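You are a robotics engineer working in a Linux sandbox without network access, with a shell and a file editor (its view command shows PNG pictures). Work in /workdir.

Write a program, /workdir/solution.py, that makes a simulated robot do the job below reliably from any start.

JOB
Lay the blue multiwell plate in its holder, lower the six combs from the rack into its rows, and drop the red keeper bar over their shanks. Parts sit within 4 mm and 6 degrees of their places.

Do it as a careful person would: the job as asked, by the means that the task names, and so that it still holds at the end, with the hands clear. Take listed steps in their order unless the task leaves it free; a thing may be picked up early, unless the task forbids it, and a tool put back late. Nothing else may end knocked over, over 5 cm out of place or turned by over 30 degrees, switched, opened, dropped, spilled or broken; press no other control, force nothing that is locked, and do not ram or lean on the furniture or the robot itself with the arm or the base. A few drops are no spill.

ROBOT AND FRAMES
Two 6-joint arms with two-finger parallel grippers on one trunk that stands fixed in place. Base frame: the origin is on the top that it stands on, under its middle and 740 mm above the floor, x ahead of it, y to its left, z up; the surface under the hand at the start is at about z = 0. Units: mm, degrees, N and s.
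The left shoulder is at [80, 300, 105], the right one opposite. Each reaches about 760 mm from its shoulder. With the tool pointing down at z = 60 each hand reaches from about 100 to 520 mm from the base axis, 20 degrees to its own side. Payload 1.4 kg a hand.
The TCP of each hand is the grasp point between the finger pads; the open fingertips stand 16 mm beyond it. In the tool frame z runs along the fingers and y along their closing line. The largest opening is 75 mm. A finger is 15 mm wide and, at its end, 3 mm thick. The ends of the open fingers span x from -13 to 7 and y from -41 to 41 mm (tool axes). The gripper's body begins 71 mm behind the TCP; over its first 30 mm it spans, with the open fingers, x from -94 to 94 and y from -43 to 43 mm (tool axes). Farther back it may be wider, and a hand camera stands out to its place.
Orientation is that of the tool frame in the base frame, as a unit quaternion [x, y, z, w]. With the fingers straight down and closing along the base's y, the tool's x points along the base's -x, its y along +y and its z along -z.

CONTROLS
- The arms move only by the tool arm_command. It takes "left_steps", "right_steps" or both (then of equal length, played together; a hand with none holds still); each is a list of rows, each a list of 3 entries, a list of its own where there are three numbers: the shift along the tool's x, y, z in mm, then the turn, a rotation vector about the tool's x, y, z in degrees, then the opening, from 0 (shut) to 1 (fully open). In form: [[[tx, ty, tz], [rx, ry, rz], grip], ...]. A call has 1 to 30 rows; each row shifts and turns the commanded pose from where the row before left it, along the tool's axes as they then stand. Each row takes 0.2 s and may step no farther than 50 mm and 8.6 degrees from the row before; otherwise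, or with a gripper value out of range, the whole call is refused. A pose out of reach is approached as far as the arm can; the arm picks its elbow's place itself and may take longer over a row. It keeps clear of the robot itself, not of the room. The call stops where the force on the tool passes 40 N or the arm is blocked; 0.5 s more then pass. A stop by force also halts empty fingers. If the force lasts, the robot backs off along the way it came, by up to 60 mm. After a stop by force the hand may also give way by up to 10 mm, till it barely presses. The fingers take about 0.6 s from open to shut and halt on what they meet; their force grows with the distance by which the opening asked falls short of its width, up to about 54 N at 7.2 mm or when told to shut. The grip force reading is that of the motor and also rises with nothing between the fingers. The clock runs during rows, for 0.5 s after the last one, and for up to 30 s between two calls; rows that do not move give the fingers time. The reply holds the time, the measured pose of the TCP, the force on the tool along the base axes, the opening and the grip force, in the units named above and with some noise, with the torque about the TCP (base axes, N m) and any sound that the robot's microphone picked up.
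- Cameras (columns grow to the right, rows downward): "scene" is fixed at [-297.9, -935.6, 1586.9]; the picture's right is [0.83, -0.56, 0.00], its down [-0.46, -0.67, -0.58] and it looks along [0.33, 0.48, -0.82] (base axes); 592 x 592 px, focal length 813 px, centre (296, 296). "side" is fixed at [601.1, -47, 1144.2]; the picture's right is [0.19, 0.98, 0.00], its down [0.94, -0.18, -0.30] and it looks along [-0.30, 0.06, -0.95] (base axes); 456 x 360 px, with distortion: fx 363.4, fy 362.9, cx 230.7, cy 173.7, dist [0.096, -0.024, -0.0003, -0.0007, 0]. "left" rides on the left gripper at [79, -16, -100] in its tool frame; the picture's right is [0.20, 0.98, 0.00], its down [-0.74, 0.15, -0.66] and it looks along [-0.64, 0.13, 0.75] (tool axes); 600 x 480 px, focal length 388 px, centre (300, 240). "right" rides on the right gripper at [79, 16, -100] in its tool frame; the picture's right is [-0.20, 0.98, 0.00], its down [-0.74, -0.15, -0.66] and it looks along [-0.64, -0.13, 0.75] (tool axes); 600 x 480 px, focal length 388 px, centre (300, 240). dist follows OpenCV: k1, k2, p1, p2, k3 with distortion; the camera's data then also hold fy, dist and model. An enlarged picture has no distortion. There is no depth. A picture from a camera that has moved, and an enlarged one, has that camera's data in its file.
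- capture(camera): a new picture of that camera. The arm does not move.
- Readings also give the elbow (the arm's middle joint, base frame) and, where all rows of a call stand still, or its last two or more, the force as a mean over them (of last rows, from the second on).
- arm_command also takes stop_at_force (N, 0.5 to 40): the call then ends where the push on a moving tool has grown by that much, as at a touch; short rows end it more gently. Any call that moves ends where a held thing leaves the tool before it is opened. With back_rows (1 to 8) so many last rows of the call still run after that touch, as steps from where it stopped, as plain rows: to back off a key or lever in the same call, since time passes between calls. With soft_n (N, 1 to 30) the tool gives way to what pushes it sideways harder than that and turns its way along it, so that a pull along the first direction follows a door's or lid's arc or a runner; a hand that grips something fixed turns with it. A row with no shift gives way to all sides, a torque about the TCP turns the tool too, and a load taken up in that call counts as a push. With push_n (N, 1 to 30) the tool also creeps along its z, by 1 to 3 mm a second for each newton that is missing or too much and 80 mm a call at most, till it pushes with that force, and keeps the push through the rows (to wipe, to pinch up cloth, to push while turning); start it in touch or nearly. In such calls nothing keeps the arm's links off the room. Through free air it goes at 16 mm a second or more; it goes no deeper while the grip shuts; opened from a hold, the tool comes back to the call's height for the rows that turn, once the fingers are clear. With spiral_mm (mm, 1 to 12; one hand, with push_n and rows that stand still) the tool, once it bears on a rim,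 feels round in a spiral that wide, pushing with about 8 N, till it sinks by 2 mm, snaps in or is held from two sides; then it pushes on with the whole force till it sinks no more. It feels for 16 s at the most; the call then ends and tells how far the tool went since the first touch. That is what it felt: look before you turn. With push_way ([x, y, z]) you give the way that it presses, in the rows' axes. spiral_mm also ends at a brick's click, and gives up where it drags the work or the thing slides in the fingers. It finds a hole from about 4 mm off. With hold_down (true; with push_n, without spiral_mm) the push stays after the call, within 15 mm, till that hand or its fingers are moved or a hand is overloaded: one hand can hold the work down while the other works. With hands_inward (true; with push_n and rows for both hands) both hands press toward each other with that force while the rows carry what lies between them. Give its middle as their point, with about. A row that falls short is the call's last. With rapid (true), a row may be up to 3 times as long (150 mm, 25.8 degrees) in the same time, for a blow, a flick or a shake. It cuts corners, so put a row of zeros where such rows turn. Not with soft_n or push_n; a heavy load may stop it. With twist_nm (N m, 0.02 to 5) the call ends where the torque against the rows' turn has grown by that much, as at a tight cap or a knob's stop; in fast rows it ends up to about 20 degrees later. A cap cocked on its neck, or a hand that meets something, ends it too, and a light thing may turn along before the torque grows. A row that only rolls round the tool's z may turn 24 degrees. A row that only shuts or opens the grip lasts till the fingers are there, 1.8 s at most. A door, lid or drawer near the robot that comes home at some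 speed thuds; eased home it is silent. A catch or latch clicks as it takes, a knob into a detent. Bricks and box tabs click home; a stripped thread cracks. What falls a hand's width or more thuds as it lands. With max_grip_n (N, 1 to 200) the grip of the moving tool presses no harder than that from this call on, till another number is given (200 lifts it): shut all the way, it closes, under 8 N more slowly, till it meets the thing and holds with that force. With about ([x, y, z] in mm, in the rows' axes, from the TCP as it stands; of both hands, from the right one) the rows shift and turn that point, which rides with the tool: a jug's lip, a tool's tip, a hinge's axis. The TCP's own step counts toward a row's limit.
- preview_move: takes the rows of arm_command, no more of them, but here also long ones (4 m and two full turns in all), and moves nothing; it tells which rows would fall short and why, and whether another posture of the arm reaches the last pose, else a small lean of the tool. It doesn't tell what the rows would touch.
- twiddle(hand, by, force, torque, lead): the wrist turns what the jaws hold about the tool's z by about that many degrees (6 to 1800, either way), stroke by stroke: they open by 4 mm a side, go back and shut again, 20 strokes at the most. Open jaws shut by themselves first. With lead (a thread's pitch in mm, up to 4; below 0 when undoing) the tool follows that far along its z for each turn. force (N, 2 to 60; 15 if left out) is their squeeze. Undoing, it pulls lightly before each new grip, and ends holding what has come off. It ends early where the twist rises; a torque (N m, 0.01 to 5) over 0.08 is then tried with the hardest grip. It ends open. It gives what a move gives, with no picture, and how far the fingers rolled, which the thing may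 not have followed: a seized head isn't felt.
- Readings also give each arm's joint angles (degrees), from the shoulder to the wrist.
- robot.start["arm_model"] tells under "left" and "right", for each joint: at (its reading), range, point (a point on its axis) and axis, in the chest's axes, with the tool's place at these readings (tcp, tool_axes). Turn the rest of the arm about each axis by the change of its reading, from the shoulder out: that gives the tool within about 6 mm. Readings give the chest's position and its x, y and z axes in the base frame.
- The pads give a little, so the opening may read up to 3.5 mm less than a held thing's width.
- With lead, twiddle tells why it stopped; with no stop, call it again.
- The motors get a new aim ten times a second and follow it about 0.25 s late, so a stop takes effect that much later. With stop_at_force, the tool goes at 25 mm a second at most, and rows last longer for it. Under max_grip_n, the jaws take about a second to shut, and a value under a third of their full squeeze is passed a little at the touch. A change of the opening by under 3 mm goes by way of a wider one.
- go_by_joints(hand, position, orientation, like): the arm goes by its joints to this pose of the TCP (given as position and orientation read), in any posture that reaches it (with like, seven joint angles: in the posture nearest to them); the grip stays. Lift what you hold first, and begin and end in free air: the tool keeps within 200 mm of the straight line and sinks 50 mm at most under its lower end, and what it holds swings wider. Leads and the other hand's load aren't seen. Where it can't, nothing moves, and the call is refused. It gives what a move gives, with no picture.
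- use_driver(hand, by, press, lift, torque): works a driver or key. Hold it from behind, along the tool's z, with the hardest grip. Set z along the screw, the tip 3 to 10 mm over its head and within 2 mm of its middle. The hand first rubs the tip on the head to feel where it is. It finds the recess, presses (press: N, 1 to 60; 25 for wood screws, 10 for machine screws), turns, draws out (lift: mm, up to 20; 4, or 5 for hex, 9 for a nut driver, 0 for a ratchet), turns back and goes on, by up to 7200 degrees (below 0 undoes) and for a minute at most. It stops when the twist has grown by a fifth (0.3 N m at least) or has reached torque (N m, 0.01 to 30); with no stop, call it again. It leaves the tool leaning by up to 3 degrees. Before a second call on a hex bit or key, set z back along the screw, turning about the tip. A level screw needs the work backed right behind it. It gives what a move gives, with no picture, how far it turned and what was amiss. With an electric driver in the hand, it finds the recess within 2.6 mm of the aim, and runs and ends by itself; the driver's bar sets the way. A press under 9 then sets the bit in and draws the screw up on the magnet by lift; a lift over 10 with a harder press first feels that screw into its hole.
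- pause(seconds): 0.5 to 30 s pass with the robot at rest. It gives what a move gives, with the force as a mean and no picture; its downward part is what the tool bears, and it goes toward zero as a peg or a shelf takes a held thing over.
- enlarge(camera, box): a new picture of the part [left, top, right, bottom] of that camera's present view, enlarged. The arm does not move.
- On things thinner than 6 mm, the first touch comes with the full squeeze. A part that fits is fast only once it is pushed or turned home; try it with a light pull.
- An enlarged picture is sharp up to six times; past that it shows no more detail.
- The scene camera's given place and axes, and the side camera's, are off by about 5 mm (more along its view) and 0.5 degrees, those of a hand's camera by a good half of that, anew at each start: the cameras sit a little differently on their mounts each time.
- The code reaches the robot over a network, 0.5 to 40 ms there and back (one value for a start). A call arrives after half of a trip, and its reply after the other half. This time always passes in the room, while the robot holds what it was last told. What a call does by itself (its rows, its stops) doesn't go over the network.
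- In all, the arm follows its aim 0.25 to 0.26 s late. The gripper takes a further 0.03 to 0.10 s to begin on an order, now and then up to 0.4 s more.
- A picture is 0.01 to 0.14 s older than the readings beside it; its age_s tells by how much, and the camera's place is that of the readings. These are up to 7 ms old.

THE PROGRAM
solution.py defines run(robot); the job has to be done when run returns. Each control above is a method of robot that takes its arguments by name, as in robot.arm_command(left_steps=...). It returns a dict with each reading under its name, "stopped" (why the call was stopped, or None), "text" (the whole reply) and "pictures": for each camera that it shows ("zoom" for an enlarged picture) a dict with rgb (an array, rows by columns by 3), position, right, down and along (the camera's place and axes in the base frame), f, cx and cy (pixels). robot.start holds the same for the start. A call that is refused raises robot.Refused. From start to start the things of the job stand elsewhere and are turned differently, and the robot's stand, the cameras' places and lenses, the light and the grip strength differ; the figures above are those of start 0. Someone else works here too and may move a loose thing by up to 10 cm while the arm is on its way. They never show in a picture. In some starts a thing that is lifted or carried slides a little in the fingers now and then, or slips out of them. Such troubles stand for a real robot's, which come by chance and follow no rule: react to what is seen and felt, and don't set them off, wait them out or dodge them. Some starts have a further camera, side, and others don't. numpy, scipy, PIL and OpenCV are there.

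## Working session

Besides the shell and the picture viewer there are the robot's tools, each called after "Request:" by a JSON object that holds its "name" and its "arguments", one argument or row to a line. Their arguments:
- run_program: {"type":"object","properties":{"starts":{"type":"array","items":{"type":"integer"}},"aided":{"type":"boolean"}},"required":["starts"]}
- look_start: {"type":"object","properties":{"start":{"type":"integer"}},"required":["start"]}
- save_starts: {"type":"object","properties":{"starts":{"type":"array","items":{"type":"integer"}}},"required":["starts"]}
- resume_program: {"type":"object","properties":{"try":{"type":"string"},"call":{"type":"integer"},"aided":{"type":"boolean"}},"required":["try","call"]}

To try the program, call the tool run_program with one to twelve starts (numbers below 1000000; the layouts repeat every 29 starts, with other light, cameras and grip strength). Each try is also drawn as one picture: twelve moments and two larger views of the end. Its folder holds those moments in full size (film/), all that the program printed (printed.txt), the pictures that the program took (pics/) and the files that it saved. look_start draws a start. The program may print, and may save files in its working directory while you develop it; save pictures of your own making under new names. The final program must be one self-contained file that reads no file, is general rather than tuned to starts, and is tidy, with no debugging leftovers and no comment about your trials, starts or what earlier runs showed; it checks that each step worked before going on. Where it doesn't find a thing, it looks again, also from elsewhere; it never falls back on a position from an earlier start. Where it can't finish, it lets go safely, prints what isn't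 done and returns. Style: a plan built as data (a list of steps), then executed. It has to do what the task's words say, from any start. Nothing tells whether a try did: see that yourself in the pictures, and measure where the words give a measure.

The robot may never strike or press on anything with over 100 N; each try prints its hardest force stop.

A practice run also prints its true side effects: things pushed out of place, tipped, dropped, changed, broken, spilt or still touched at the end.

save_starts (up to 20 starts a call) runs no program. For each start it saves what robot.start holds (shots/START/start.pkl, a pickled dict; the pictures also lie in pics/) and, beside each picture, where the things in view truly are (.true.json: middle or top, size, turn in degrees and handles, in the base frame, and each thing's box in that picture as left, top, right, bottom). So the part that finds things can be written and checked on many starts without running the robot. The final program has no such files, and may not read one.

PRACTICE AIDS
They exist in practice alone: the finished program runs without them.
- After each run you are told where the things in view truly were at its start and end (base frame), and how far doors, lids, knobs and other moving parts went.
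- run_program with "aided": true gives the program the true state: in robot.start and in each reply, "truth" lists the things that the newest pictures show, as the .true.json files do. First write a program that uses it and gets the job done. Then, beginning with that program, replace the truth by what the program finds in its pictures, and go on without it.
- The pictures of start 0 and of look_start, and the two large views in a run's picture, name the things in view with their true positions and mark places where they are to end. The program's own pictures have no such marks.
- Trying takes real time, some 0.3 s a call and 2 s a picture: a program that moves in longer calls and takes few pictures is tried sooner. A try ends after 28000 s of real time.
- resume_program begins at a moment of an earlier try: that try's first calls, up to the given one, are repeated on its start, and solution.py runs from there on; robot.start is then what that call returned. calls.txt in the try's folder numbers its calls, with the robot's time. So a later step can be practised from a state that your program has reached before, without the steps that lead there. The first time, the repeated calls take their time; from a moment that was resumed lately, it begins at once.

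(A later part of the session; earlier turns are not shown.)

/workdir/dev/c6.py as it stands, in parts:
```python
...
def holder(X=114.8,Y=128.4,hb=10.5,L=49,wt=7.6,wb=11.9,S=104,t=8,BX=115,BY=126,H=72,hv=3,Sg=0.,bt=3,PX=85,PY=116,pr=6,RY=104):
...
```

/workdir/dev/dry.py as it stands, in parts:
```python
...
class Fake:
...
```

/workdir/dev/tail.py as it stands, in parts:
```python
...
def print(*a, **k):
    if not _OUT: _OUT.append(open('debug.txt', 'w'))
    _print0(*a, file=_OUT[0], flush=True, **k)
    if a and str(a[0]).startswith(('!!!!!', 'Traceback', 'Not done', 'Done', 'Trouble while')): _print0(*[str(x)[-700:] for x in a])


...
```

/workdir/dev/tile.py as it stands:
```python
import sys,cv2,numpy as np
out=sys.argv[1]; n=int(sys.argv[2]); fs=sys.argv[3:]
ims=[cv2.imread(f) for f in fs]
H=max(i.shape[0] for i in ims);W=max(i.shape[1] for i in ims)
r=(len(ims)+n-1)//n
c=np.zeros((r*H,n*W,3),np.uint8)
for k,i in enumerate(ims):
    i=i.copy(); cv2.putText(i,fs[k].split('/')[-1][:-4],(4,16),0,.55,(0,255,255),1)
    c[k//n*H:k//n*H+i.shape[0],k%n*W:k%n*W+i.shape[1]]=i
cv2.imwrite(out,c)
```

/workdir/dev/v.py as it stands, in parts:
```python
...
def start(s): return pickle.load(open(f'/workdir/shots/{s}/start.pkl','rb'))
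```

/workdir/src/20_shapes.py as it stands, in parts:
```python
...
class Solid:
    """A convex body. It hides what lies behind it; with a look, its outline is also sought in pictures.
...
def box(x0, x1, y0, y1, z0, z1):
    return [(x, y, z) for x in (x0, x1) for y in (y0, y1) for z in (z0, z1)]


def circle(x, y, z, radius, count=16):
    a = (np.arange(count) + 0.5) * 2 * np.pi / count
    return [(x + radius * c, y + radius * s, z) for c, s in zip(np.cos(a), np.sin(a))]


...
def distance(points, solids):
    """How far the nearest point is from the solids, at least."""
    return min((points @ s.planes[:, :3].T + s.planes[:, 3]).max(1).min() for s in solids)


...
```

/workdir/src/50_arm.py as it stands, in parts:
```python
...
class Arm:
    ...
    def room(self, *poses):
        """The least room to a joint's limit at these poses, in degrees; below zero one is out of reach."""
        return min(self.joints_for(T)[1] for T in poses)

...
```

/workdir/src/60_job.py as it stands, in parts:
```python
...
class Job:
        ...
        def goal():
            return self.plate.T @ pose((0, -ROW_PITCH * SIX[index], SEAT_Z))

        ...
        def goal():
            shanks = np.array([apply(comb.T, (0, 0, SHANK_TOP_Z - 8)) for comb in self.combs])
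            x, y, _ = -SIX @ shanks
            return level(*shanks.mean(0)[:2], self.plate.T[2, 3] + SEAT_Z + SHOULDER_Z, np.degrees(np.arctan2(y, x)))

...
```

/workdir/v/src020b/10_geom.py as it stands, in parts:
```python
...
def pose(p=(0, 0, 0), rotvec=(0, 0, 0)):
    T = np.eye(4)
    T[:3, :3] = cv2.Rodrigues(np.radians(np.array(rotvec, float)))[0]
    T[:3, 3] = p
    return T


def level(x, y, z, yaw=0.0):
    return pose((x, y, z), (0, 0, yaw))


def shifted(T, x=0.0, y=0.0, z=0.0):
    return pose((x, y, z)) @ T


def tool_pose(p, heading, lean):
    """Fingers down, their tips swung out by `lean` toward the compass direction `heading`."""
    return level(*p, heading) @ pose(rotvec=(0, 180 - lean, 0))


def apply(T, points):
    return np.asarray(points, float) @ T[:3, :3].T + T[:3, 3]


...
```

```bash
cd /workdir; grep -H -E "left the tool|slipped" runs/*/printed.txt | grep -v "^runs/.*Trouble: the .* arm" | cut -c1-150; ls runs | cut -c1-3 | sort | uniq -c | tr '\n' ' '
```

```text
runs/013_start10/printed.txt:!!!!! Trouble in step 5 at call 146: the left arm was stopped: stopped in row 11 (left hand): the held thing left the too
runs/014_start0/printed.txt:!!!!! Trouble in step 3 at call 57: the left arm was stopped: stopped in row 8 (left hand): the held thing left the tool; 
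runs/014_start0/printed.txt:!!!!! Trouble in step 4 at call 115: the left arm was stopped: stopped in row 9 (left hand): the held thing left the tool;
runs/014_start0/printed.txt:!!!!! Trouble in step 7 at call 244: the left arm was stopped: stopped in row 8 (left hand): the held thing left the tool;
runs/014_start11/printed.txt:!!!!! Trouble in step 4 at call 86: the left arm was stopped: stopped in row 7 (left hand): the held thing left the tool;
runs/014_start11/printed.txt:!!!!! Trouble in step 5 at call 134: the left arm was stopped: stopped in row 9 (left hand): the held thing left the tool
runs/014_start2/printed.txt:!!!!! Trouble in step 9 at call 259: the right arm was stopped: stopped in row 8 (right hand): the held thing left the too
runs/015_start12/printed.txt:!!!!! step 5 call 155: the held thing left the tool
runs/015_start13/printed.txt:!!!!! step 5 call 130: the held thing left the tool
runs/015_start17/printed.txt:!!!!! step 3 call 60: the held thing left the tool
runs/015_start4/printed.txt:!!!!! step 6 call 188: the held thing left the tool
runs/015_start8/printed.txt:!!!!! step 3 call 83: the held thing left the tool
runs/015_start8/printed.txt:!!!!! step 4 call 125: the held thing left the tool
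runs/017_start41/printed.txt:!!!!! step 2 call 22: the held thing left the tool
runs/017_start41/printed.txt:!!!!! step 3 call 83: the held thing left the tool
runs/018_start45/printed.txt:!!!!! step 3 call 56: the held thing left the tool
runs/018_start45/printed.txt:!!!!! step 7 call 233: the held thing left the tool
runs/018_start45/printed.txt:!!!!! step 9 call 337: the held thing left the tool
runs/018_start64/printed.txt:!!!!! step 2 call 22: the plate has slipped out of the fingers
runs/018_start64/printed.txt:Trouble while backing off: the left arm was stopped: stopped in row 2 (right hand): the held thing left the tool; the com
runs/018_start64/printed.txt:!!!!! step 2 call 26: the plate has slipped out of the fingers
runs/018_start66/printed.txt:!!!!! step 3 call 79: the held thing left the tool
runs/018_start66/printed.txt:!!!!! step 6 call 166: the held thing left the tool
runs/018_start66/printed.txt:!!!!! step 6 call 183: the held thing left the tool
runs/018_start66/printed.txt:!!!!! step 7 call 232: the held thing left the tool
runs/018_start66/printed.txt:!!!!! step 7 call 248: the held thing left the tool
runs/019_start70/printed.txt:!!!!! step 5 call 142: the held thing left the tool
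runs/019_start77/printed.txt:!!!!! step 6 call 168: the held thing left the tool
runs/019_start89/printed.txt:!!!!! step 3 call 55: the held thing left the tool
runs/019_start89/printed.txt:!!!!! step 6 call 183: the held thing left the tool
runs/020_start25/printed.txt:Trouble: the comb 2 has slipped out of the fingers
runs/022_start53/printed.txt:!!!!! step 8 call 238: the held thing left the tool
      1 002       1 003       1 004       1 005       1 006       6 007       1 008       1 009       1 010       1 011       1 012      10 013      10 014      12 015      12 016      11 017      12 018      11 019       9 020       6 022 
```

```bash
cd /workdir; grep -n -B40 -A6 "left the tool" runs/019_start77/debug.txt | grep -v "   fit" | cut -c1-200 | head -70
```

```text
561-      left error [ 0.7 -0.1 -0.5  0.5  2.6 -2.2  4.7 -5.4]
562-146 t=213.9 l at [329.5 -73.2 202.9] miss [ 0.3 -0.6 -4.8  0.6  0.5 -0. ] gap 15.1 F [3.6, -3.7, 1.9]  
563-147 t=215.7 l at [329.8 -72.6 170.3] miss [ 0.7  0.  -4.5  0.7  0.6  0. ] gap 15.1 F [0.9, -1.7, -1.2]  
564-148 t=217.4 l at [330.3 -73.2 139.5] miss [ 1.2 -0.6 -0.2  0.1  0.4  0. ] gap 15.1 F [1.4, -1.0, -1.1]  
565-149 t=218.6 l at [331.1 -74.7 144.2] miss [ 2.1 -2.1  5.4 -0.9 -0.6  0.1] gap 15.1 F [0.5, 0.6, 4.2]  
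567-      right error [-0.5 -0.3  0.  -0.6  2.1  3.3 -1.4 -0.1]
570-      comb 3 [330.6 -76.1 6.1 | 0.5 0.1 -90.1] truth off [ 6.  -2.3  0.1] yaw -0.1 tilt 0
571-152 t=219.9 l at [331.  -75.  144.4] miss [-0.1 -0.3  0.2 -0.  -0.   0. ] gap 15.1 F [-1.7, 0.9, 2.4]  
572-153 t=221.4 l at [331.1 -74.9 144.3] miss [-0.  -0.2  0.1  0.  -0.  -0.2] gap 23.2 F [-0.4, -0.4, 2.1]  
573-154 t=223.2 l at [333.2 -77.2 178.1] miss [ 2.1 -2.5 -6.1  0.1 -0.1 -0.1] gap 23.2 F [-1.6, 0.7, -0.7]  
575-      right error [-0.5 -0.3  0.  -0.6  2.   3.3 -1.4 -0.2]
578-      comb 3 [330.6 -76.2 5.7 | 0.3 0.0 -90.2] truth off [ 6.3 -2.2 -0.3] yaw -0.2 tilt 0
579-157 t=225.2 l at [333.6 -77.9 223. ] miss [ 0.3 -0.7 -2.  -0.2 -0.2 -0. ] gap 23.2 F [-1.1, 1.4, -1.4]  
580-===== step 6 lower comb 4 into its row (after call 157)
581-158 t=231.0 l at [287.6 298.  225.1] miss [ 1.5 -3.   1.3 -0.1 -0.4 -0.8] gap 40.3 F [-0.3, -0.1, 0.3]  
582-159 t=232.1 l at [272.7 288.8 201.4] miss [ 1.  -1.   1.4  0.   0.2 -0.2] gap 40.3 F [0.4, 0.1, 1.5]  
583-   seek comb 4 in 160_left: 153/0.77 [309.9 311.2 12.8 | -1.4 -0.7 27.5] off [ 3.7 -5.5  4.8 -0.9 -1.2 -0.5] 2.2s
585-      comb 4 [304.3 313.7 8.0 | -0.4 0.0 27.5] truth off [0.  1.2 0. ] yaw -0.5 tilt 2
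586-      left error [ 0.7  0.1  0.2  0.6  2.8 -2.3  4.7 -5.4]
587-161 t=234.8 l at [297.1 308.6 164.6] miss [ 0.8 -0.3  1.7  0.3 -0.3  0.2] gap 40.3 F [0.9, -1.3, 0.5]  
588-   seek comb 4 in 162_left: 147/0.78 [304.4 315.4 7.5 | -0.3 -0.3 27.7] off [ 0.1  1.7 -0.5  0.3 -0.2  0.2] 1.7s
590-      comb 4 [302.9 314.1 8.0 | -0.4 -0.0 27.5] truth off [-1.3  1.5  0. ] yaw -0.5 tilt 2
591-      left error [ 0.7  0.1 -0.   1.   2.5 -2.4  4.7 -5.4]
592-163 t=236.6 l at [295.9 309.2 162.8] miss [ 0.9 -0.1 -0.1 -0.2  0.2 -0.2] gap 40.3 F [0.5, -0.6, 0.3]  
594-      stray comb [324.6 277.8 7.0 | -0.6 0.2 26.9] 
595-164 t=238.0 l at [301.3 312.4 142.2] miss [ 0.8 -1.   1.2 -0.1 -0.1 -0.2] gap 40.3 F [0.3, -0.1, 0.7]  
596-165 t=239.6 l at [301.6 312.6 142.2] miss [ 1.1 -0.7  1.2 -0.2 -0.2 -0.2] gap 15.1 F [0.2, -1.4, 1.3]  
597-166 t=242.3 l at [300.2 312.6 244.4] miss [-1.7  0.7  0.2 -0.1  0.   0.1] gap 15.1 F [0.6, 0.2, -3.5]  
599-      comb 4 [302.5 314.1 109.3 | -0.3 0.7 27.7] truth off [-0.9  0.8 -3.8] yaw -0.3 tilt 2
600:168 t=246.5 l at [242.3 186.3 251.8] miss [0. 0. 0. 0. 0. 0.] gap 0.0 F [-0.2, -1.2, 0.3] stopped in row 10 (left hand): the held thing left the tool; the commanded pose is now the measured one 
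601:!!!!! step 6 call 168: the held thing left the tool
602:Trouble: the left arm was stopped: stopped in row 10 (left hand): the held thing left the tool; the commanded pose is now the measured one
603-169 t=248.0 l at [243.  186.2 254.8] miss [-0.1  0.1  0.1 -0.   0.   0.1] gap 20.0 F [-0.6, -0.6, -0.6]  
604-170 t=250.2 l at [176.1  86.9 226.8] miss [ 1.5  0.8  0.8 -0.  -0.3  1. ] gap 74.8 F [-0.5, -0.3, 1.0]  
605-171 t=251.2 r at [ 173.4 -234.9  227. ] miss [-0.1 -1.   1.   0.3  0.1 -0.2] gap 74.8 F [0.8, -1.2, 0.5]  
606-===== step 6 lower comb 4 into its row (after call 171)
608-      right error [-0.6 -0.3  0.  -0.7  2.   3.4 -1.4 -0.3]
```

```bash
cd /workdir; ls runs/019_start77/film; tail -30 runs/019_start77/printed.txt | cut -c1-200; ls runs/019_start77
```

```text
00_0s.png
01_23s.png
02_46s.png
03_77s.png
04_103s.png
05_132s.png
06_165s.png
07_214s.png
08_264s.png
09_338s.png
10_420s.png
11_500s.png
!!!!! step 6 call 168: the held thing left the tool
!!!!! step 8 call 250: the comb 6 isn't where it was
!!!!! step 8 call 264: the rack is nowhere to be seen
!!!!! step 8 call 277: the rack is nowhere to be seen
!!!!! step 8 call 290: the rack is nowhere to be seen
!!!!! step 8 call 303: the rack is nowhere to be seen
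!!!!! step 8 call 316: the rack is nowhere to be seen
Not done: lower comb 6 into its row; drop the keeper bar over the shanks; take the hands clear; see that all is in place
calls.txt
debug.txt
film
film.png
log.pkl
o_005_zoom_sh.jpg
o_007_left.jpg
o_007_left_sh.jpg
o_009_right.jpg
o_009_right_sh.jpg
o_010_zoom.jpg
o_010_zoom_sh.jpg
o_012_zoom_sp.jpg
o_015_right.jpg
o_015_right_sp.jpg
o_018_right.jpg
o_018_right_sp.jpg
o_023_right.jpg
o_025_right.jpg
o_026_left.jpg
o_026_left_sp.jpg
o_027_zoom.jpg
o_030_right.jpg
o_031_left.jpg
o_031_left_sp.jpg
o_032_zoom.jpg
o_035_left.jpg
o_036_zoom.jpg
o_040_left.jpg
o_041_zoom.jpg
o_045_left.jpg
o_045_left_sr.jpg
o_048_left.jpg
o_048_left_sc.jpg
o_050_left.jpg
o_050_leftF.jpg
o_050_left_sc.jpg
o_056_left.jpg
o_058_left.jpg
o_059_right.jpg
o_059_right_sc.jpg
o_060_zoom.jpg
o_065_left.jpg
o_066_right.jpg
o_066_right_sc.jpg
o_067_zoom.jpg
o_069_left.jpg
o_070_right.jpg
o_070_right_sc.jpg
o_071_zoom.jpg
o_076_right.jpg
o_077_zoom.jpg
o_081_right.jpg
o_082_zoom.jpg
o_086_left.jpg
o_086_left_sc.jpg
o_091_left.jpg
o_091_leftF.jpg
o_091_left_sc.jpg
o_097_left.jpg
o_099_left.jpg
o_100_right.jpg
o_100_right_sc.jpg
o_101_zoom.jpg
o_107_left.jpg
o_108_right.jpg
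o_108_right_sc.jpg
o_109_zoom.jpg
o_114_right.jpg
o_115_zoom.jpg
o_119_right.jpg
o_120_zoom.jpg
o_124_left.jpg
o_124_left_sc.jpg
o_128_left.jpg
o_128_leftF.jpg
o_128_left_sc.jpg
o_133_left.jpg
o_135_left.jpg
o_136_right.jpg
o_136_right_sc.jpg
o_137_zoom.jpg
o_143_left.jpg
o_144_right.jpg
o_144_right_sc.jpg
o_145_zoom.jpg
o_150_right.jpg
o_151_zoom.jpg
o_155_right.jpg
o_156_zoom.jpg
o_160_left.jpg
o_160_left_sc.jpg
o_162_left.jpg
o_162_leftF.jpg
o_162_left_sc.jpg
o_167_left.jpg
o_172_right.jpg
o_173_zoom.jpg
o_175_left_sr.jpg
o_176_zoom.jpg
o_176_zoom_sr.jpg
o_179_left.jpg
o_179_left_sc.jpg
o_181_left.jpg
o_181_leftF.jpg
o_181_left_sc.jpg
o_187_left.jpg
o_189_left.jpg
o_190_right.jpg
o_190_right_sc.jpg
o_191_zoom.jpg
o_194_left.jpg
o_195_right.jpg
o_195_right_sc.jpg
o_196_zoom.jpg
o_198_left.jpg
o_199_right.jpg
o_199_right_sc.jpg
o_200_zoom.jpg
o_205_right.jpg
o_206_zoom.jpg
o_210_right.jpg
o_211_zoom.jpg
o_215_left.jpg
o_215_left_sc.jpg
o_217_left.jpg
o_217_leftF.jpg
o_217_left_sc.jpg
o_223_left.jpg
o_226_left.jpg
o_227_right.jpg
o_227_right_sc.jpg
o_228_zoom.jpg
o_233_left.jpg
o_234_right.jpg
o_234_right_sc.jpg
o_235_zoom.jpg
o_240_right.jpg
o_241_zoom.jpg
o_245_right.jpg
o_246_zoom.jpg
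o_250_left_sc.jpg
o_254_right.jpg
o_255_zoom.jpg
o_257_left_sr.jpg
o_258_zoom_sr.jpg
o_260_left_sr.jpg
o_261_zoom_sr.jpg
o_263_left_sr.jpg
o_264_zoom_sr.jpg
o_267_right.jpg
o_268_zoom.jpg
o_270_left_sr.jpg
o_271_zoom_sr.jpg
o_273_left_sr.jpg
o_274_zoom_sr.jpg
o_276_left_sr.jpg
o_277_zoom_sr.jpg
o_280_right.jpg
o_281_zoom.jpg
o_283_left_sr.jpg
o_284_zoom_sr.jpg
o_286_left_sr.jpg
o_287_zoom_sr.jpg
o_289_left_sr.jpg
o_290_zoom_sr.jpg
o_293_right.jpg
o_294_zoom.jpg
o_296_left_sr.jpg
o_297_zoom_sr.jpg
o_299_left_sr.jpg
o_300_zoom_sr.jpg
o_302_left_sr.jpg
o_303_zoom_sr.jpg
o_306_right.jpg
o_307_zoom.jpg
o_309_left_sr.jpg
o_310_zoom_sr.jpg
o_312_left_sr.jpg
o_313_zoom_sr.jpg
o_315_left_sr.jpg
o_316_zoom_sr.jpg
pics
printed.txt
solution.py
start.pkl
state_0.pkl
state_1.pkl
state_2.pkl
state_3.pkl
state_4.pkl
state_5.pkl
state_6.pkl
state_7.pkl
state_8.pkl
```

View /workdir/runs/019_start77/film.png

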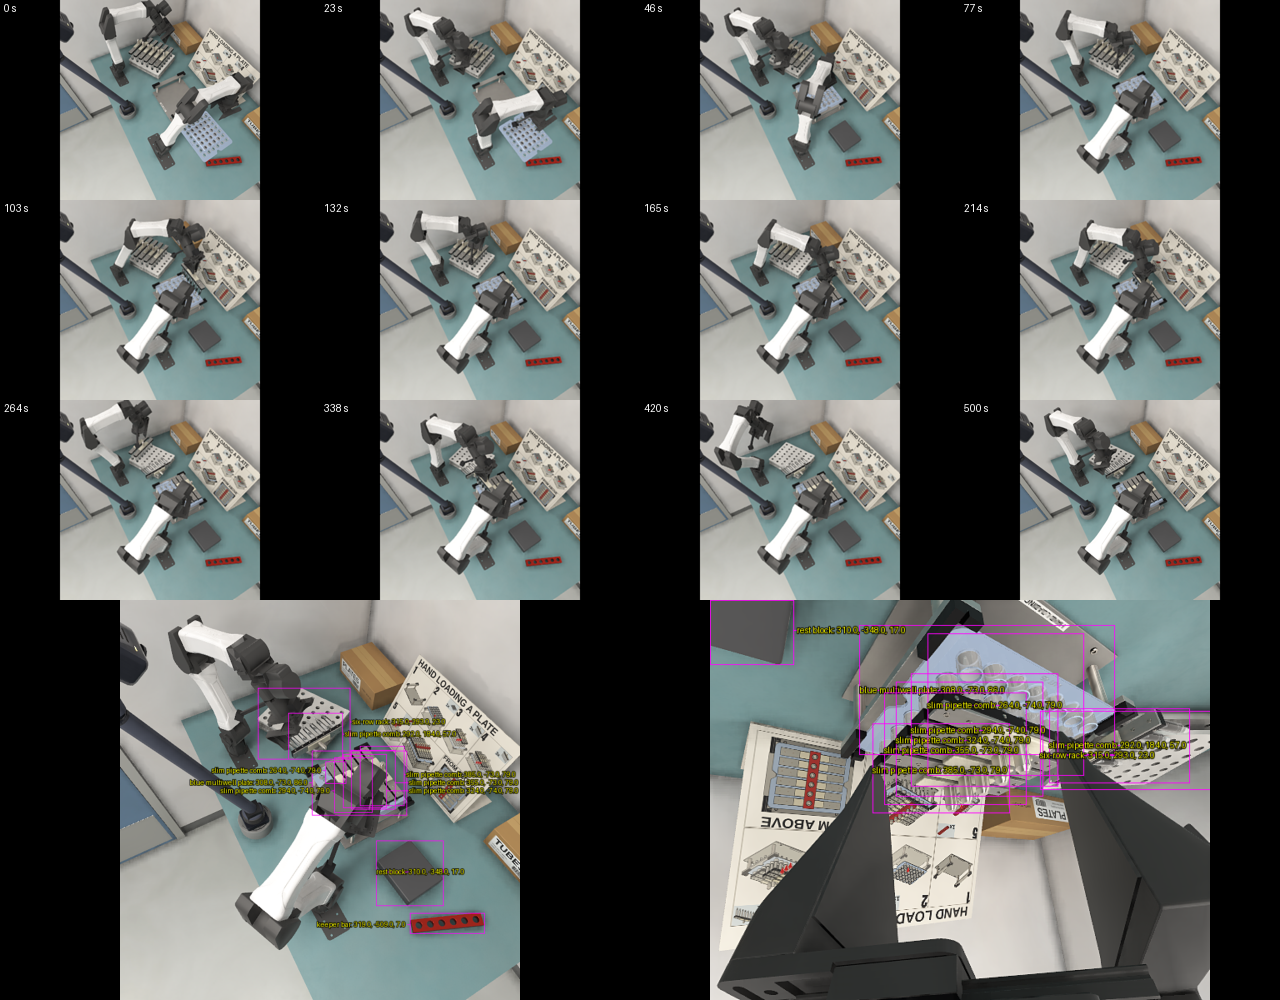

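```bash
cd /workdir/dev; cat ed.py; cat ../src/40_view.py
```

```text
def edit(p,*pairs):
    p='/workdir/src/'+p; s=open(p).read()
    for a,b in pairs:
        if isinstance(a,tuple):
            i=s.index(a[0]); j=s.index(a[1],i); s=s[:i]+b+s[j:]
        else:
            assert s.count(a)==1,(s.count(a),a); s=s.replace(a,b)
    open(p,'w').write(s)
# ---------------------------------------------------------------- pictures

class Body:
    """Something with a shape and an estimated pose; shifted by one of its `pitches`, it looks much the same."""

    def __init__(self, name, shape, T=None, pitches=()):
        self.name, self.shape, self.T, self.pitches = name, shape, T, pitches

    def at(self, T):
        return Body(self.name, self.shape, T, self.pitches)


class View:
    """A picture and its camera's pose. `screens` are corner sets of robot parts, `bodies` may hide one another."""

    def __init__(self, picture, T=None, screens=(), bodies=()):
        self.picture, self.T = picture, camera_pose(picture) if T is None else T
        self.f, self.centre = picture["f"], np.array([picture["cx"], picture["cy"]]) - 0.5
        self.rgb = np.asarray(picture["rgb"])
        self.size = np.array(self.rgb.shape[1::-1])
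        self.bodies, self.unclear = list(bodies), None
        self.free = np.pad(np.ones(self.size[::-1] - 6, np.uint8), 3)
        for corners in screens:
            if self.depth(corners).min() > 10:
                hull = cv2.convexHull(self.project(corners).round().astype(np.int32))
                cv2.fillConvexPoly(self.free, hull, 0)
                cv2.polylines(self.free, [hull], True, 0, 7)
        self.slopes = {}

    def depth(self, points):
        return (np.asarray(points, float) - self.T[:3, 3]) @ self.T[:3, 2]

    def project(self, points):
        q = (np.asarray(points, float) - self.T[:3, 3]) @ self.T[:3, :3]
        return q[..., :2] / np.maximum(q[..., 2:], 1.0) * self.f + self.centre

    def channel(self, look):
        r, g, b = self.rgb.astype(np.float32).transpose(2, 0, 1)
        grey = (r + g + b) / 3
        light = np.log(grey + 20)
        return {DARK: -light, BRIGHT: 2 * np.log(r + 20), ANY: 3 * light, BLUE: 4 * (b - g) / (grey + 40),
                WELL: 8 * (b - r) / (grey + 40) + light, CREAM: 5 * (g - b) / (grey + 40),
                RED: np.clip(2 * (r - g) / (r + 20), -0.2, 0.8)}[look]

    def gradient(self, look, blur):
        """The size of a step in this look along the columns and along the rows."""
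        if (look, blur) not in self.slopes:
            soft = cv2.GaussianBlur(self.channel(look), (0, 0), blur)
            self.slopes[look, blur] = np.dstack(np.gradient(soft)[::-1]) * np.float32(2.5 * np.hypot(blur, 0.8))
        return self.slopes[look, blur]

    def dots(self, shape, T, others=()):
        """The shape's unhidden outline: points, tangents and inward sides in its own frame, and their looks."""
        eye = apply(inv(T), self.T[:3, 3])
        parts = [(*s.outline(eye), s.look) for s in shape if s.look not in (None, self.unclear)]
        p, d, inward = (np.vstack([part[k] for part in parts]) for k in range(3))
        look = np.concatenate([[part[3]] * len(part[0]) for part in parts]).astype(int)
        keep = np.flatnonzero(~hidden(p, eye, shape))
        for other in others:
            back = inv(other.T)
            keep = keep[~hidden(apply(back @ T, p[keep]), apply(back, self.T[:3, 3]), other.shape)]
        return p[keep], d[keep], inward[keep], look[keep]

    def normals(self, T, p, d, inward):
        """Pixels of the dots and their inward unit normals in the picture."""
        pixels, ahead, inside = self.project(apply(T, [p, p + 0.5 * d, p + 0.5 * inward]))
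        n = (ahead - pixels)[:, ::-1] * (1, -1) / (norm(ahead - pixels, axis=1, keepdims=True) + 1e-9)
        return pixels, n * np.where(((inside - pixels) * n).sum(1) < 0, -1, 1)[:, None]

    def match(self, body, reach):
        """For each visible dot of the body, the likeliest edge within `reach` pixels across it."""
        p, d, inward, look = self.dots(body.shape, body.T, [b for b in self.bodies if b.name != body.name])
        pixels, n = self.normals(body.T, p, d, inward)
        column, row = np.clip(pixels.round().astype(int), 0, self.size - 1).T
        seen = (self.free[row, column] > 0) & (self.depth(apply(body.T, p)) > 20)
        p, pixels, n, look = p[seen], pixels[seen], n[seen], look[seen]
        blur = 1.0 if reach < 7 else 2.0
        offsets = np.arange(-np.ceil(2 * reach / blur) - 1, np.ceil(2 * reach / blur) + 2) * blur / 2
        value = np.zeros((len(p), len(offsets)))
        for k in np.unique(look):
            normal = n[look == k, None]
            line = pixels[look == k, None] + offsets[:, None] * normal
            for aside in (-1.5, 0, 1.5):
                at = (line + aside * normal[..., ::-1] * (1, -1)).astype(np.float32)
                value[look == k] += edge_strength(cv2.remap(self.gradient(k, blur), at, None, 1), normal, k) / 3
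        before, at, after = value[:, :-2], value[:, 1:-1], value[:, 2:]
        peak = np.where((at > before) & (at >= after), at, 0)
        best = (peak * np.exp(-0.7 * (offsets[1:-1] / reach) ** 2)).argmax(1)
        before, at, after, peak = (a[np.arange(len(p)), best] for a in (before, at, after, peak))
        fine = np.clip(0.5 * (before - after) / np.minimum(before - 2 * at + after, -1e-6), -0.5, 0.5)
        return p, pixels + (offsets[1:-1][best] + fine * blur / 2)[:, None] * n, n, np.where(peak > 0.12, peak, 0)

    def edge_maps(self, looks, stride):
        """Per look and edge direction: how much more than the clutter round it such an edge shows in each cell."""
        cells = tuple(-(-self.size // stride))
        free = self.free[::stride, ::stride]
        maps = np.zeros((ANY + 1, DIRECTIONS, *cells[::-1]), np.float32)
        for k in looks:
            for i, angle in enumerate(np.arange(DIRECTIONS) * 2 * np.pi / DIRECTIONS):
                value = edge_strength(self.gradient(k, 1.0), np.float32([np.cos(angle), np.sin(angle)]), k) * self.free
                value = cv2.dilate(cv2.blur(value, (3, 3)), np.ones((stride + 1,) * 2))[::stride, ::stride]
                value = cv2.GaussianBlur(value, (0, 0), 0.6)
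                maps[k, i] = (value - cv2.blur(value, (9, 9))) * free
        return maps


DIRECTIONS = 16


def camera_pose(picture):
    T = pose(picture["position"])
    T[:3, :3] = Rotation.from_matrix(np.array([picture[k] for k in ("right", "down", "along")], float).T).as_matrix()
    return T


def edge_strength(gradient, n, look):
    """How well (0 to 1) the gradient fits an edge that has its look on the side of n."""
    across = gradient[..., 0] * n[..., 0] + gradient[..., 1] * n[..., 1]
    aslant = np.abs(gradient[..., 0] * n[..., 1] - gradient[..., 1] * n[..., 0])
    value = np.maximum((np.abs(across) if look in (CREAM, ANY) else across) - aslant, 0)
    return value / (value + 0.3)


# ---------------------------------------------------------------- fitting shapes to pictures

WIDE, COARSE, FINE = (18, 12, 12, 8, 5, 3, 2, 2), (12, 8, 5, 3, 2, 2), (5, 3, 2, 2)
APART = (12, 12, 12, 6, 6, 4)  # poses nearer than this count as one find


class Fit:
    """How many dots of a body's outline were in view, and how many of them lie on edges."""

    def __init__(self, seen, hits):
        self.seen, self.hits, self.share = seen, int(hits), hits / max(seen, 1)
        self.merit = self.hits * self.share


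def pooled(fits):
    return Fit(sum(f.seen for f in fits), sum(f.hits for f in fits))


def adjust(sights, slack, reaches=FINE, anchors={}):
    """Pull outlines onto edges for all (view, body) sights together, and tell how well each then fits.

    Only the views and bodies in `slack` move; it gives their spread about the anchor pose, as six deviations or as
    a covariance.
    """
    place = {item: slice(6 * i, 6 * i + 6) for i, item in enumerate(slack)}
    anchors = {item: anchors.get(item, item.T) for item in slack}
    stiffness = block_diag(*[inv(s if np.ndim(s) == 2 else np.diag(np.square(s))) for s in slack.values()])
    for reach in reaches:
        matches = [view.match(body, reach) for view, body in sights]
        for _ in range(4):
            H, fits = stiffness.copy(), []
            pull = stiffness @ np.concatenate([between(item.T, anchors[item]) for item in slack])
            for (view, body), (p, edge, n, strength) in zip(sights, matches):
                world = apply(body.T, p)
                q = (world - view.T[:3, 3]) @ view.T[:3, :3]
                slope = np.c_[n, -(n * q[:, :2]).sum(1) / q[:, 2]] * view.f / q[:, 2:] @ view.T[:3, :3].T
                J = np.zeros((len(p), len(H)))
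                for item, sign in ((body, 1), (view, -1)):
                    if item in place:
                        J[:, place[item]] = sign * np.c_[slope, np.radians(np.cross(world - item.T[:3, 3], slope))]
                miss = ((edge - view.project(world)) * n).sum(1)
                weight = strength / (1 + (miss / (0.4 * reach)) ** 2) ** 2
                H += J.T @ (J * weight[:, None])
                pull += J.T @ (weight * miss)
                fits.append(Fit(len(p), ((strength > 0.2) & (np.abs(miss) < 1.2)).sum()))
            step = np.linalg.solve(H, pull)
            for item in slack:
                item.T = moved(item.T, step[place[item]])
    return fits


def seek(view, body, span, effort=800):
    """Search the view for the body within `span` (six half widths) of its pose; gives the best pose and its fit.

    Poses are tried at random, each with every small shift in the picture; the best are varied and at last fitted.
    """
    others = [b for b in view.bodies if b.name != body.name]
    random, outlines = np.random.default_rng(0), {}

    def outline(T):
        key = tuple((between(body.T, T)[[0, 1, 5]] / (100, 100, 15)).round())
        if key not in outlines:
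            dots = view.dots(body.shape, T, others)
            outlines[key] = [a[::1 + len(a) // 300] for a in dots]
        return outlines[key]

    def within(T):
        return (np.abs(between(body.T, T)[:2]) < span[:2] + 10).all()

    def best_shift(T, windows, stride, reach):
        p, d, inward, look = outline(T)
        pixels, n = view.normals(T, p, d, inward)
        cell = (pixels / stride).round().astype(int) + reach
        seen = ((cell >= 0) & (cell < windows.shape[3:1:-1])).all(1)
        way = (np.arctan2(n[:, 1], n[:, 0]) * DIRECTIONS / (2 * np.pi)).round().astype(int) % DIRECTIONS
        scores = windows[look[seen], way[seen], cell[seen, 1], cell[seen, 0]].sum(0)
        row, column = np.unravel_index(scores.argmax(), scores.shape)
        middle = pixels[seen].mean(0) if seen.any() else view.centre
        shift = stride * (np.array([column, row]) - reach)
        a, b = (np.r_[pixel - view.centre, view.f] for pixel in (middle, middle + shift))
        swing = pose(rotvec=np.degrees(np.cross(a, b) / (norm(a) * norm(b))))
        return scores.max(), view.T @ swing @ inv(view.T) @ T

    def fitted(T):
        trial = body.at(T)
        fit, = adjust([(view, trial)], {trial: (15, 15, 15, 3, 3, 3)}, COARSE)
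        return facing(trial.T, yaw_of(body.T)), fit

    span, leads = np.array(span, float), [body.T]
    looks = {s.look for s in body.shape} - {None}
    size = 110 * view.f / norm(body.T[:3, 3] - view.T[:3, 3])
    for stride, reach, spread, count, keep in (
            (int(np.clip(size / 25, 3, 8)), 10, span, effort, 12),
            (int(np.clip(size / 50, 2, 4)), 5, np.minimum(span, (20, 20, 10, 3, 3, 4)), 25, 4)):
        maps = np.pad(view.edge_maps(looks, stride), [(0, 0)] * 2 + [(2 * reach, 2 * reach)] * 2)
        windows = sliding_window_view(maps, (2 * reach + 1,) * 2, (2, 3))
        tried = [best_shift(moved(T, spread * random.uniform(-1, 1, 6) * (i > 0)), windows, stride, reach)
                 for T in leads for i in range(count)]
        leads = [body.T]
        for _, T in sorted(tried, key=lambda t: -t[0]):
            if len(leads) <= keep and within(T) and all(np.abs(between(T, U) / APART).max() > 1 for U in leads[1:]):
                leads.append(T)
    best, rivals = (body.T, Fit(0, 0)), [t for t in map(fitted, leads) if within(t[0])]
    while any(fit.merit > 1.03 * best[1].merit and fit.share > best[1].share for _, fit in rivals):
        best = max((t for t in rivals if t[1].share > best[1].share), key=lambda t: t[1].merit)
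        rivals = [fitted(best[0] @ pose(way * np.array(pitch))) for pitch in body.pitches for way in (-1, 1)]
    return best
```

```bash
cd /workdir/dev; OMP_NUM_THREADS=1 python - <<'E'
from dry import *
np.set_printoptions(suppress=True,precision=1,linewidth=200)
job=Job(Fake(start(0))); H=level(308,-22,76); job.holder.T=H; arm=job.right
B=level(152,-137,0,129); goal=level(308,-22,119.6)
stops=[goal@pose((60,-170,52)),goal@pose((0,0,52))]
loaded = box(-114, 114, -128, 128, -76, 11), box(-90, 90, -100, 100, 0, 44), box(-85, 85, -9, 9, 0, 76)
things = [Solid(apply(H, corners)) for corners in loaded]
things += [Solid(circle(x, y, 0, 50) + circle(x, y, 250, 50)) for x, y in ((0, 0), arm.points[0, :2])]
hand = np.vstack([np.linspace(c[:, None], c, 5).reshape(-1, 3) for c in arm.hand(47)])
for flip in (0,180):
  T=B@level(0,0,0,flip)
  for along in (-55,-30,-5,10,25,38,50):
    out=[]
    for lean in (8,16,22,28,32,38):
        G=tool_pose((along,0,18),0,lean); D=tool_pose((along,0,18),0,lean-along/5)
        way=[T@G@pose((0,0,-b)) for b in (0,45,90)]+[shifted(T@G,z=40)]
        out.append(f"{arm.room(*way):4.0f}/{arm.room(*[s@G for s in stops]):3.0f}/{arm.room(*[s@D for s in stops]):3.0f}/{min(distance(apply(t,hand),things) for t in way):3.0f}")
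    print(flip,along,' | '.join(out))
E
```

```text
0 -55   12/ -2/  6/-10 |   11/  4/ 11/ -9 |    8/  8/ 15/ -5 |    4/ 12/ 19/ -5 |   -2/ 15/ 21/ -2 |  -11/ 18/ 25/  1
0 -30   14/ -3/  2/-14 |   13/  4/  9/-12 |   11/  9/ 13/-12 |    8/ 13/ 18/-10 |    6/ 16/ 21/ -8 |   -4/ 21/ 26/ -8
0 -5   15/ -5/ -4/ -6 |   15/  3/  4/-10 |   14/  9/ 10/-13 |   12/ 14/ 15/-15 |   10/ 18/ 19/-16 |    5/ 23/ 24/-14
0 10   16/ -7/ -9/  4 |   16/  2/  0/ -1 |   16/  9/  7/ -4 |   14/ 15/ 13/ -8 |   12/ 18/ 16/-11 |   10/ 24/ 22/-14
0 25   17/ -9/-17/  7 |   18/  1/ -5/  1 |   18/  8/  3/ -4 |   16/ 15/  9/-10 |   15/ 19/ 14/-11 |   12/ 25/ 20/-11
0 38   18/-12/-90/  8 |   19/  0/-11/  2 |   19/  8/ -2/ -3 |   18/ 15/  6/ -7 |   17/ 19/ 10/ -9 |   15/ 26/ 17/-12
0 50   19/-17/-90/ 16 |   20/ -1/-90/  9 |   21/  7/ -8/  5 |   20/ 14/  2/  1 |   20/ 19/  7/ -4 |   18/ 26/ 14/-10
180 -55  -68/ -2/  6/ -4 |  -68/  4/ 11/-17 |  -68/  8/ 15/-24 |  -68/ 12/ 19/-30 |  -69/ 15/ 21/-36 |  -69/ 18/ 25/-40
180 -30    0/ -3/  2/ -3 |   -9/  4/  9/ -4 |  -65/  9/ 13/-15 |  -65/ 13/ 18/-20 |  -65/ 16/ 21/-24 |  -65/ 21/ 26/-31
180 -5    7/ -5/ -4/ -8 |   -3/  3/  4/ -5 |  -11/  9/ 10/ -1 |  -17/ 14/ 15/ -9 |  -62/ 18/ 19/-14 |  -61/ 23/ 24/-20
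180 10   10/ -7/ -9/-10 |    1/  2/  0/ -7 |   -7/  9/  7/ -5 |  -14/ 15/ 13/ -2 |  -19/ 18/ 16/ -5 |  -25/ 24/ 22/-13
180 25   10/ -9/-17/-12 |    5/  1/ -5/ -9 |   -4/  8/  3/ -8 |  -11/ 15/  9/ -8 |  -16/ 19/ 14/ -6 |  -23/ 25/ 20/ -5
180 38   11/-12/-90/-14 |    8/  0/-11/-12 |   -0/  8/ -2/-12 |   -8/ 15/  6/-10 |  -13/ 19/ 10/ -8 |  -20/ 26/ 17/ -9
180 50   11/-17/-90/-14 |    8/ -1/-90/-15 |    3/  7/ -8/-14 |   -5/ 14/  2/-14 |  -10/ 19/  7/-15 |  -18/ 26/ 14/-11
```

```bash
cd /workdir; ls runs/022_start24/film runs/022_start53/film; python - <<'E'
from PIL import Image
import glob
fs=sorted(glob.glob('/workdir/runs/022_start53/o_*'))
print([f.split('/')[-1] for f in fs if 285<=int(f.split('/')[-1][2:5])<=312])
E
python dev/tile.py /tmp/t.png 3 runs/022_start53/o_287_zoom_s*.jpg runs/022_start53/o_290_right.jpg runs/022_start53/o_292_right.jpg runs/022_start53/o_302_right.jpg runs/022_start53/o_303_left.jpg runs/022_start53/o_304_zoom.jpg
```

```text
runs/022_start24/film:
00_0s.png
01_23s.png
02_46s.png
03_70s.png
04_95s.png
05_121s.png
06_155s.png
07_196s.png
08_251s.png
09_296s.png
10_374s.png
11_448s.png

runs/022_start53/film:
00_0s.png
01_24s.png
02_50s.png
03_82s.png
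04_104s.png
05_135s.png
06_174s.png
07_219s.png
08_289s.png
09_360s.png
10_447s.png
11_530s.png
['o_286_zoom_sk.jpg', 'o_287_zoom_sk.jpg', 'o_290_right.jpg', 'o_290_right_sk.jpg', 'o_292_right.jpg', 'o_292_right_sk.jpg', 'o_299_right.jpg', 'o_302_right.jpg', 'o_303_left.jpg', 'o_303_left_sk.jpg', 'o_304_zoom.jpg', 'o_307_right.jpg', 'o_308_right.jpg', 'o_309_left.jpg', 'o_309_left_sk.jpg', 'o_310_zoom.jpg']
```

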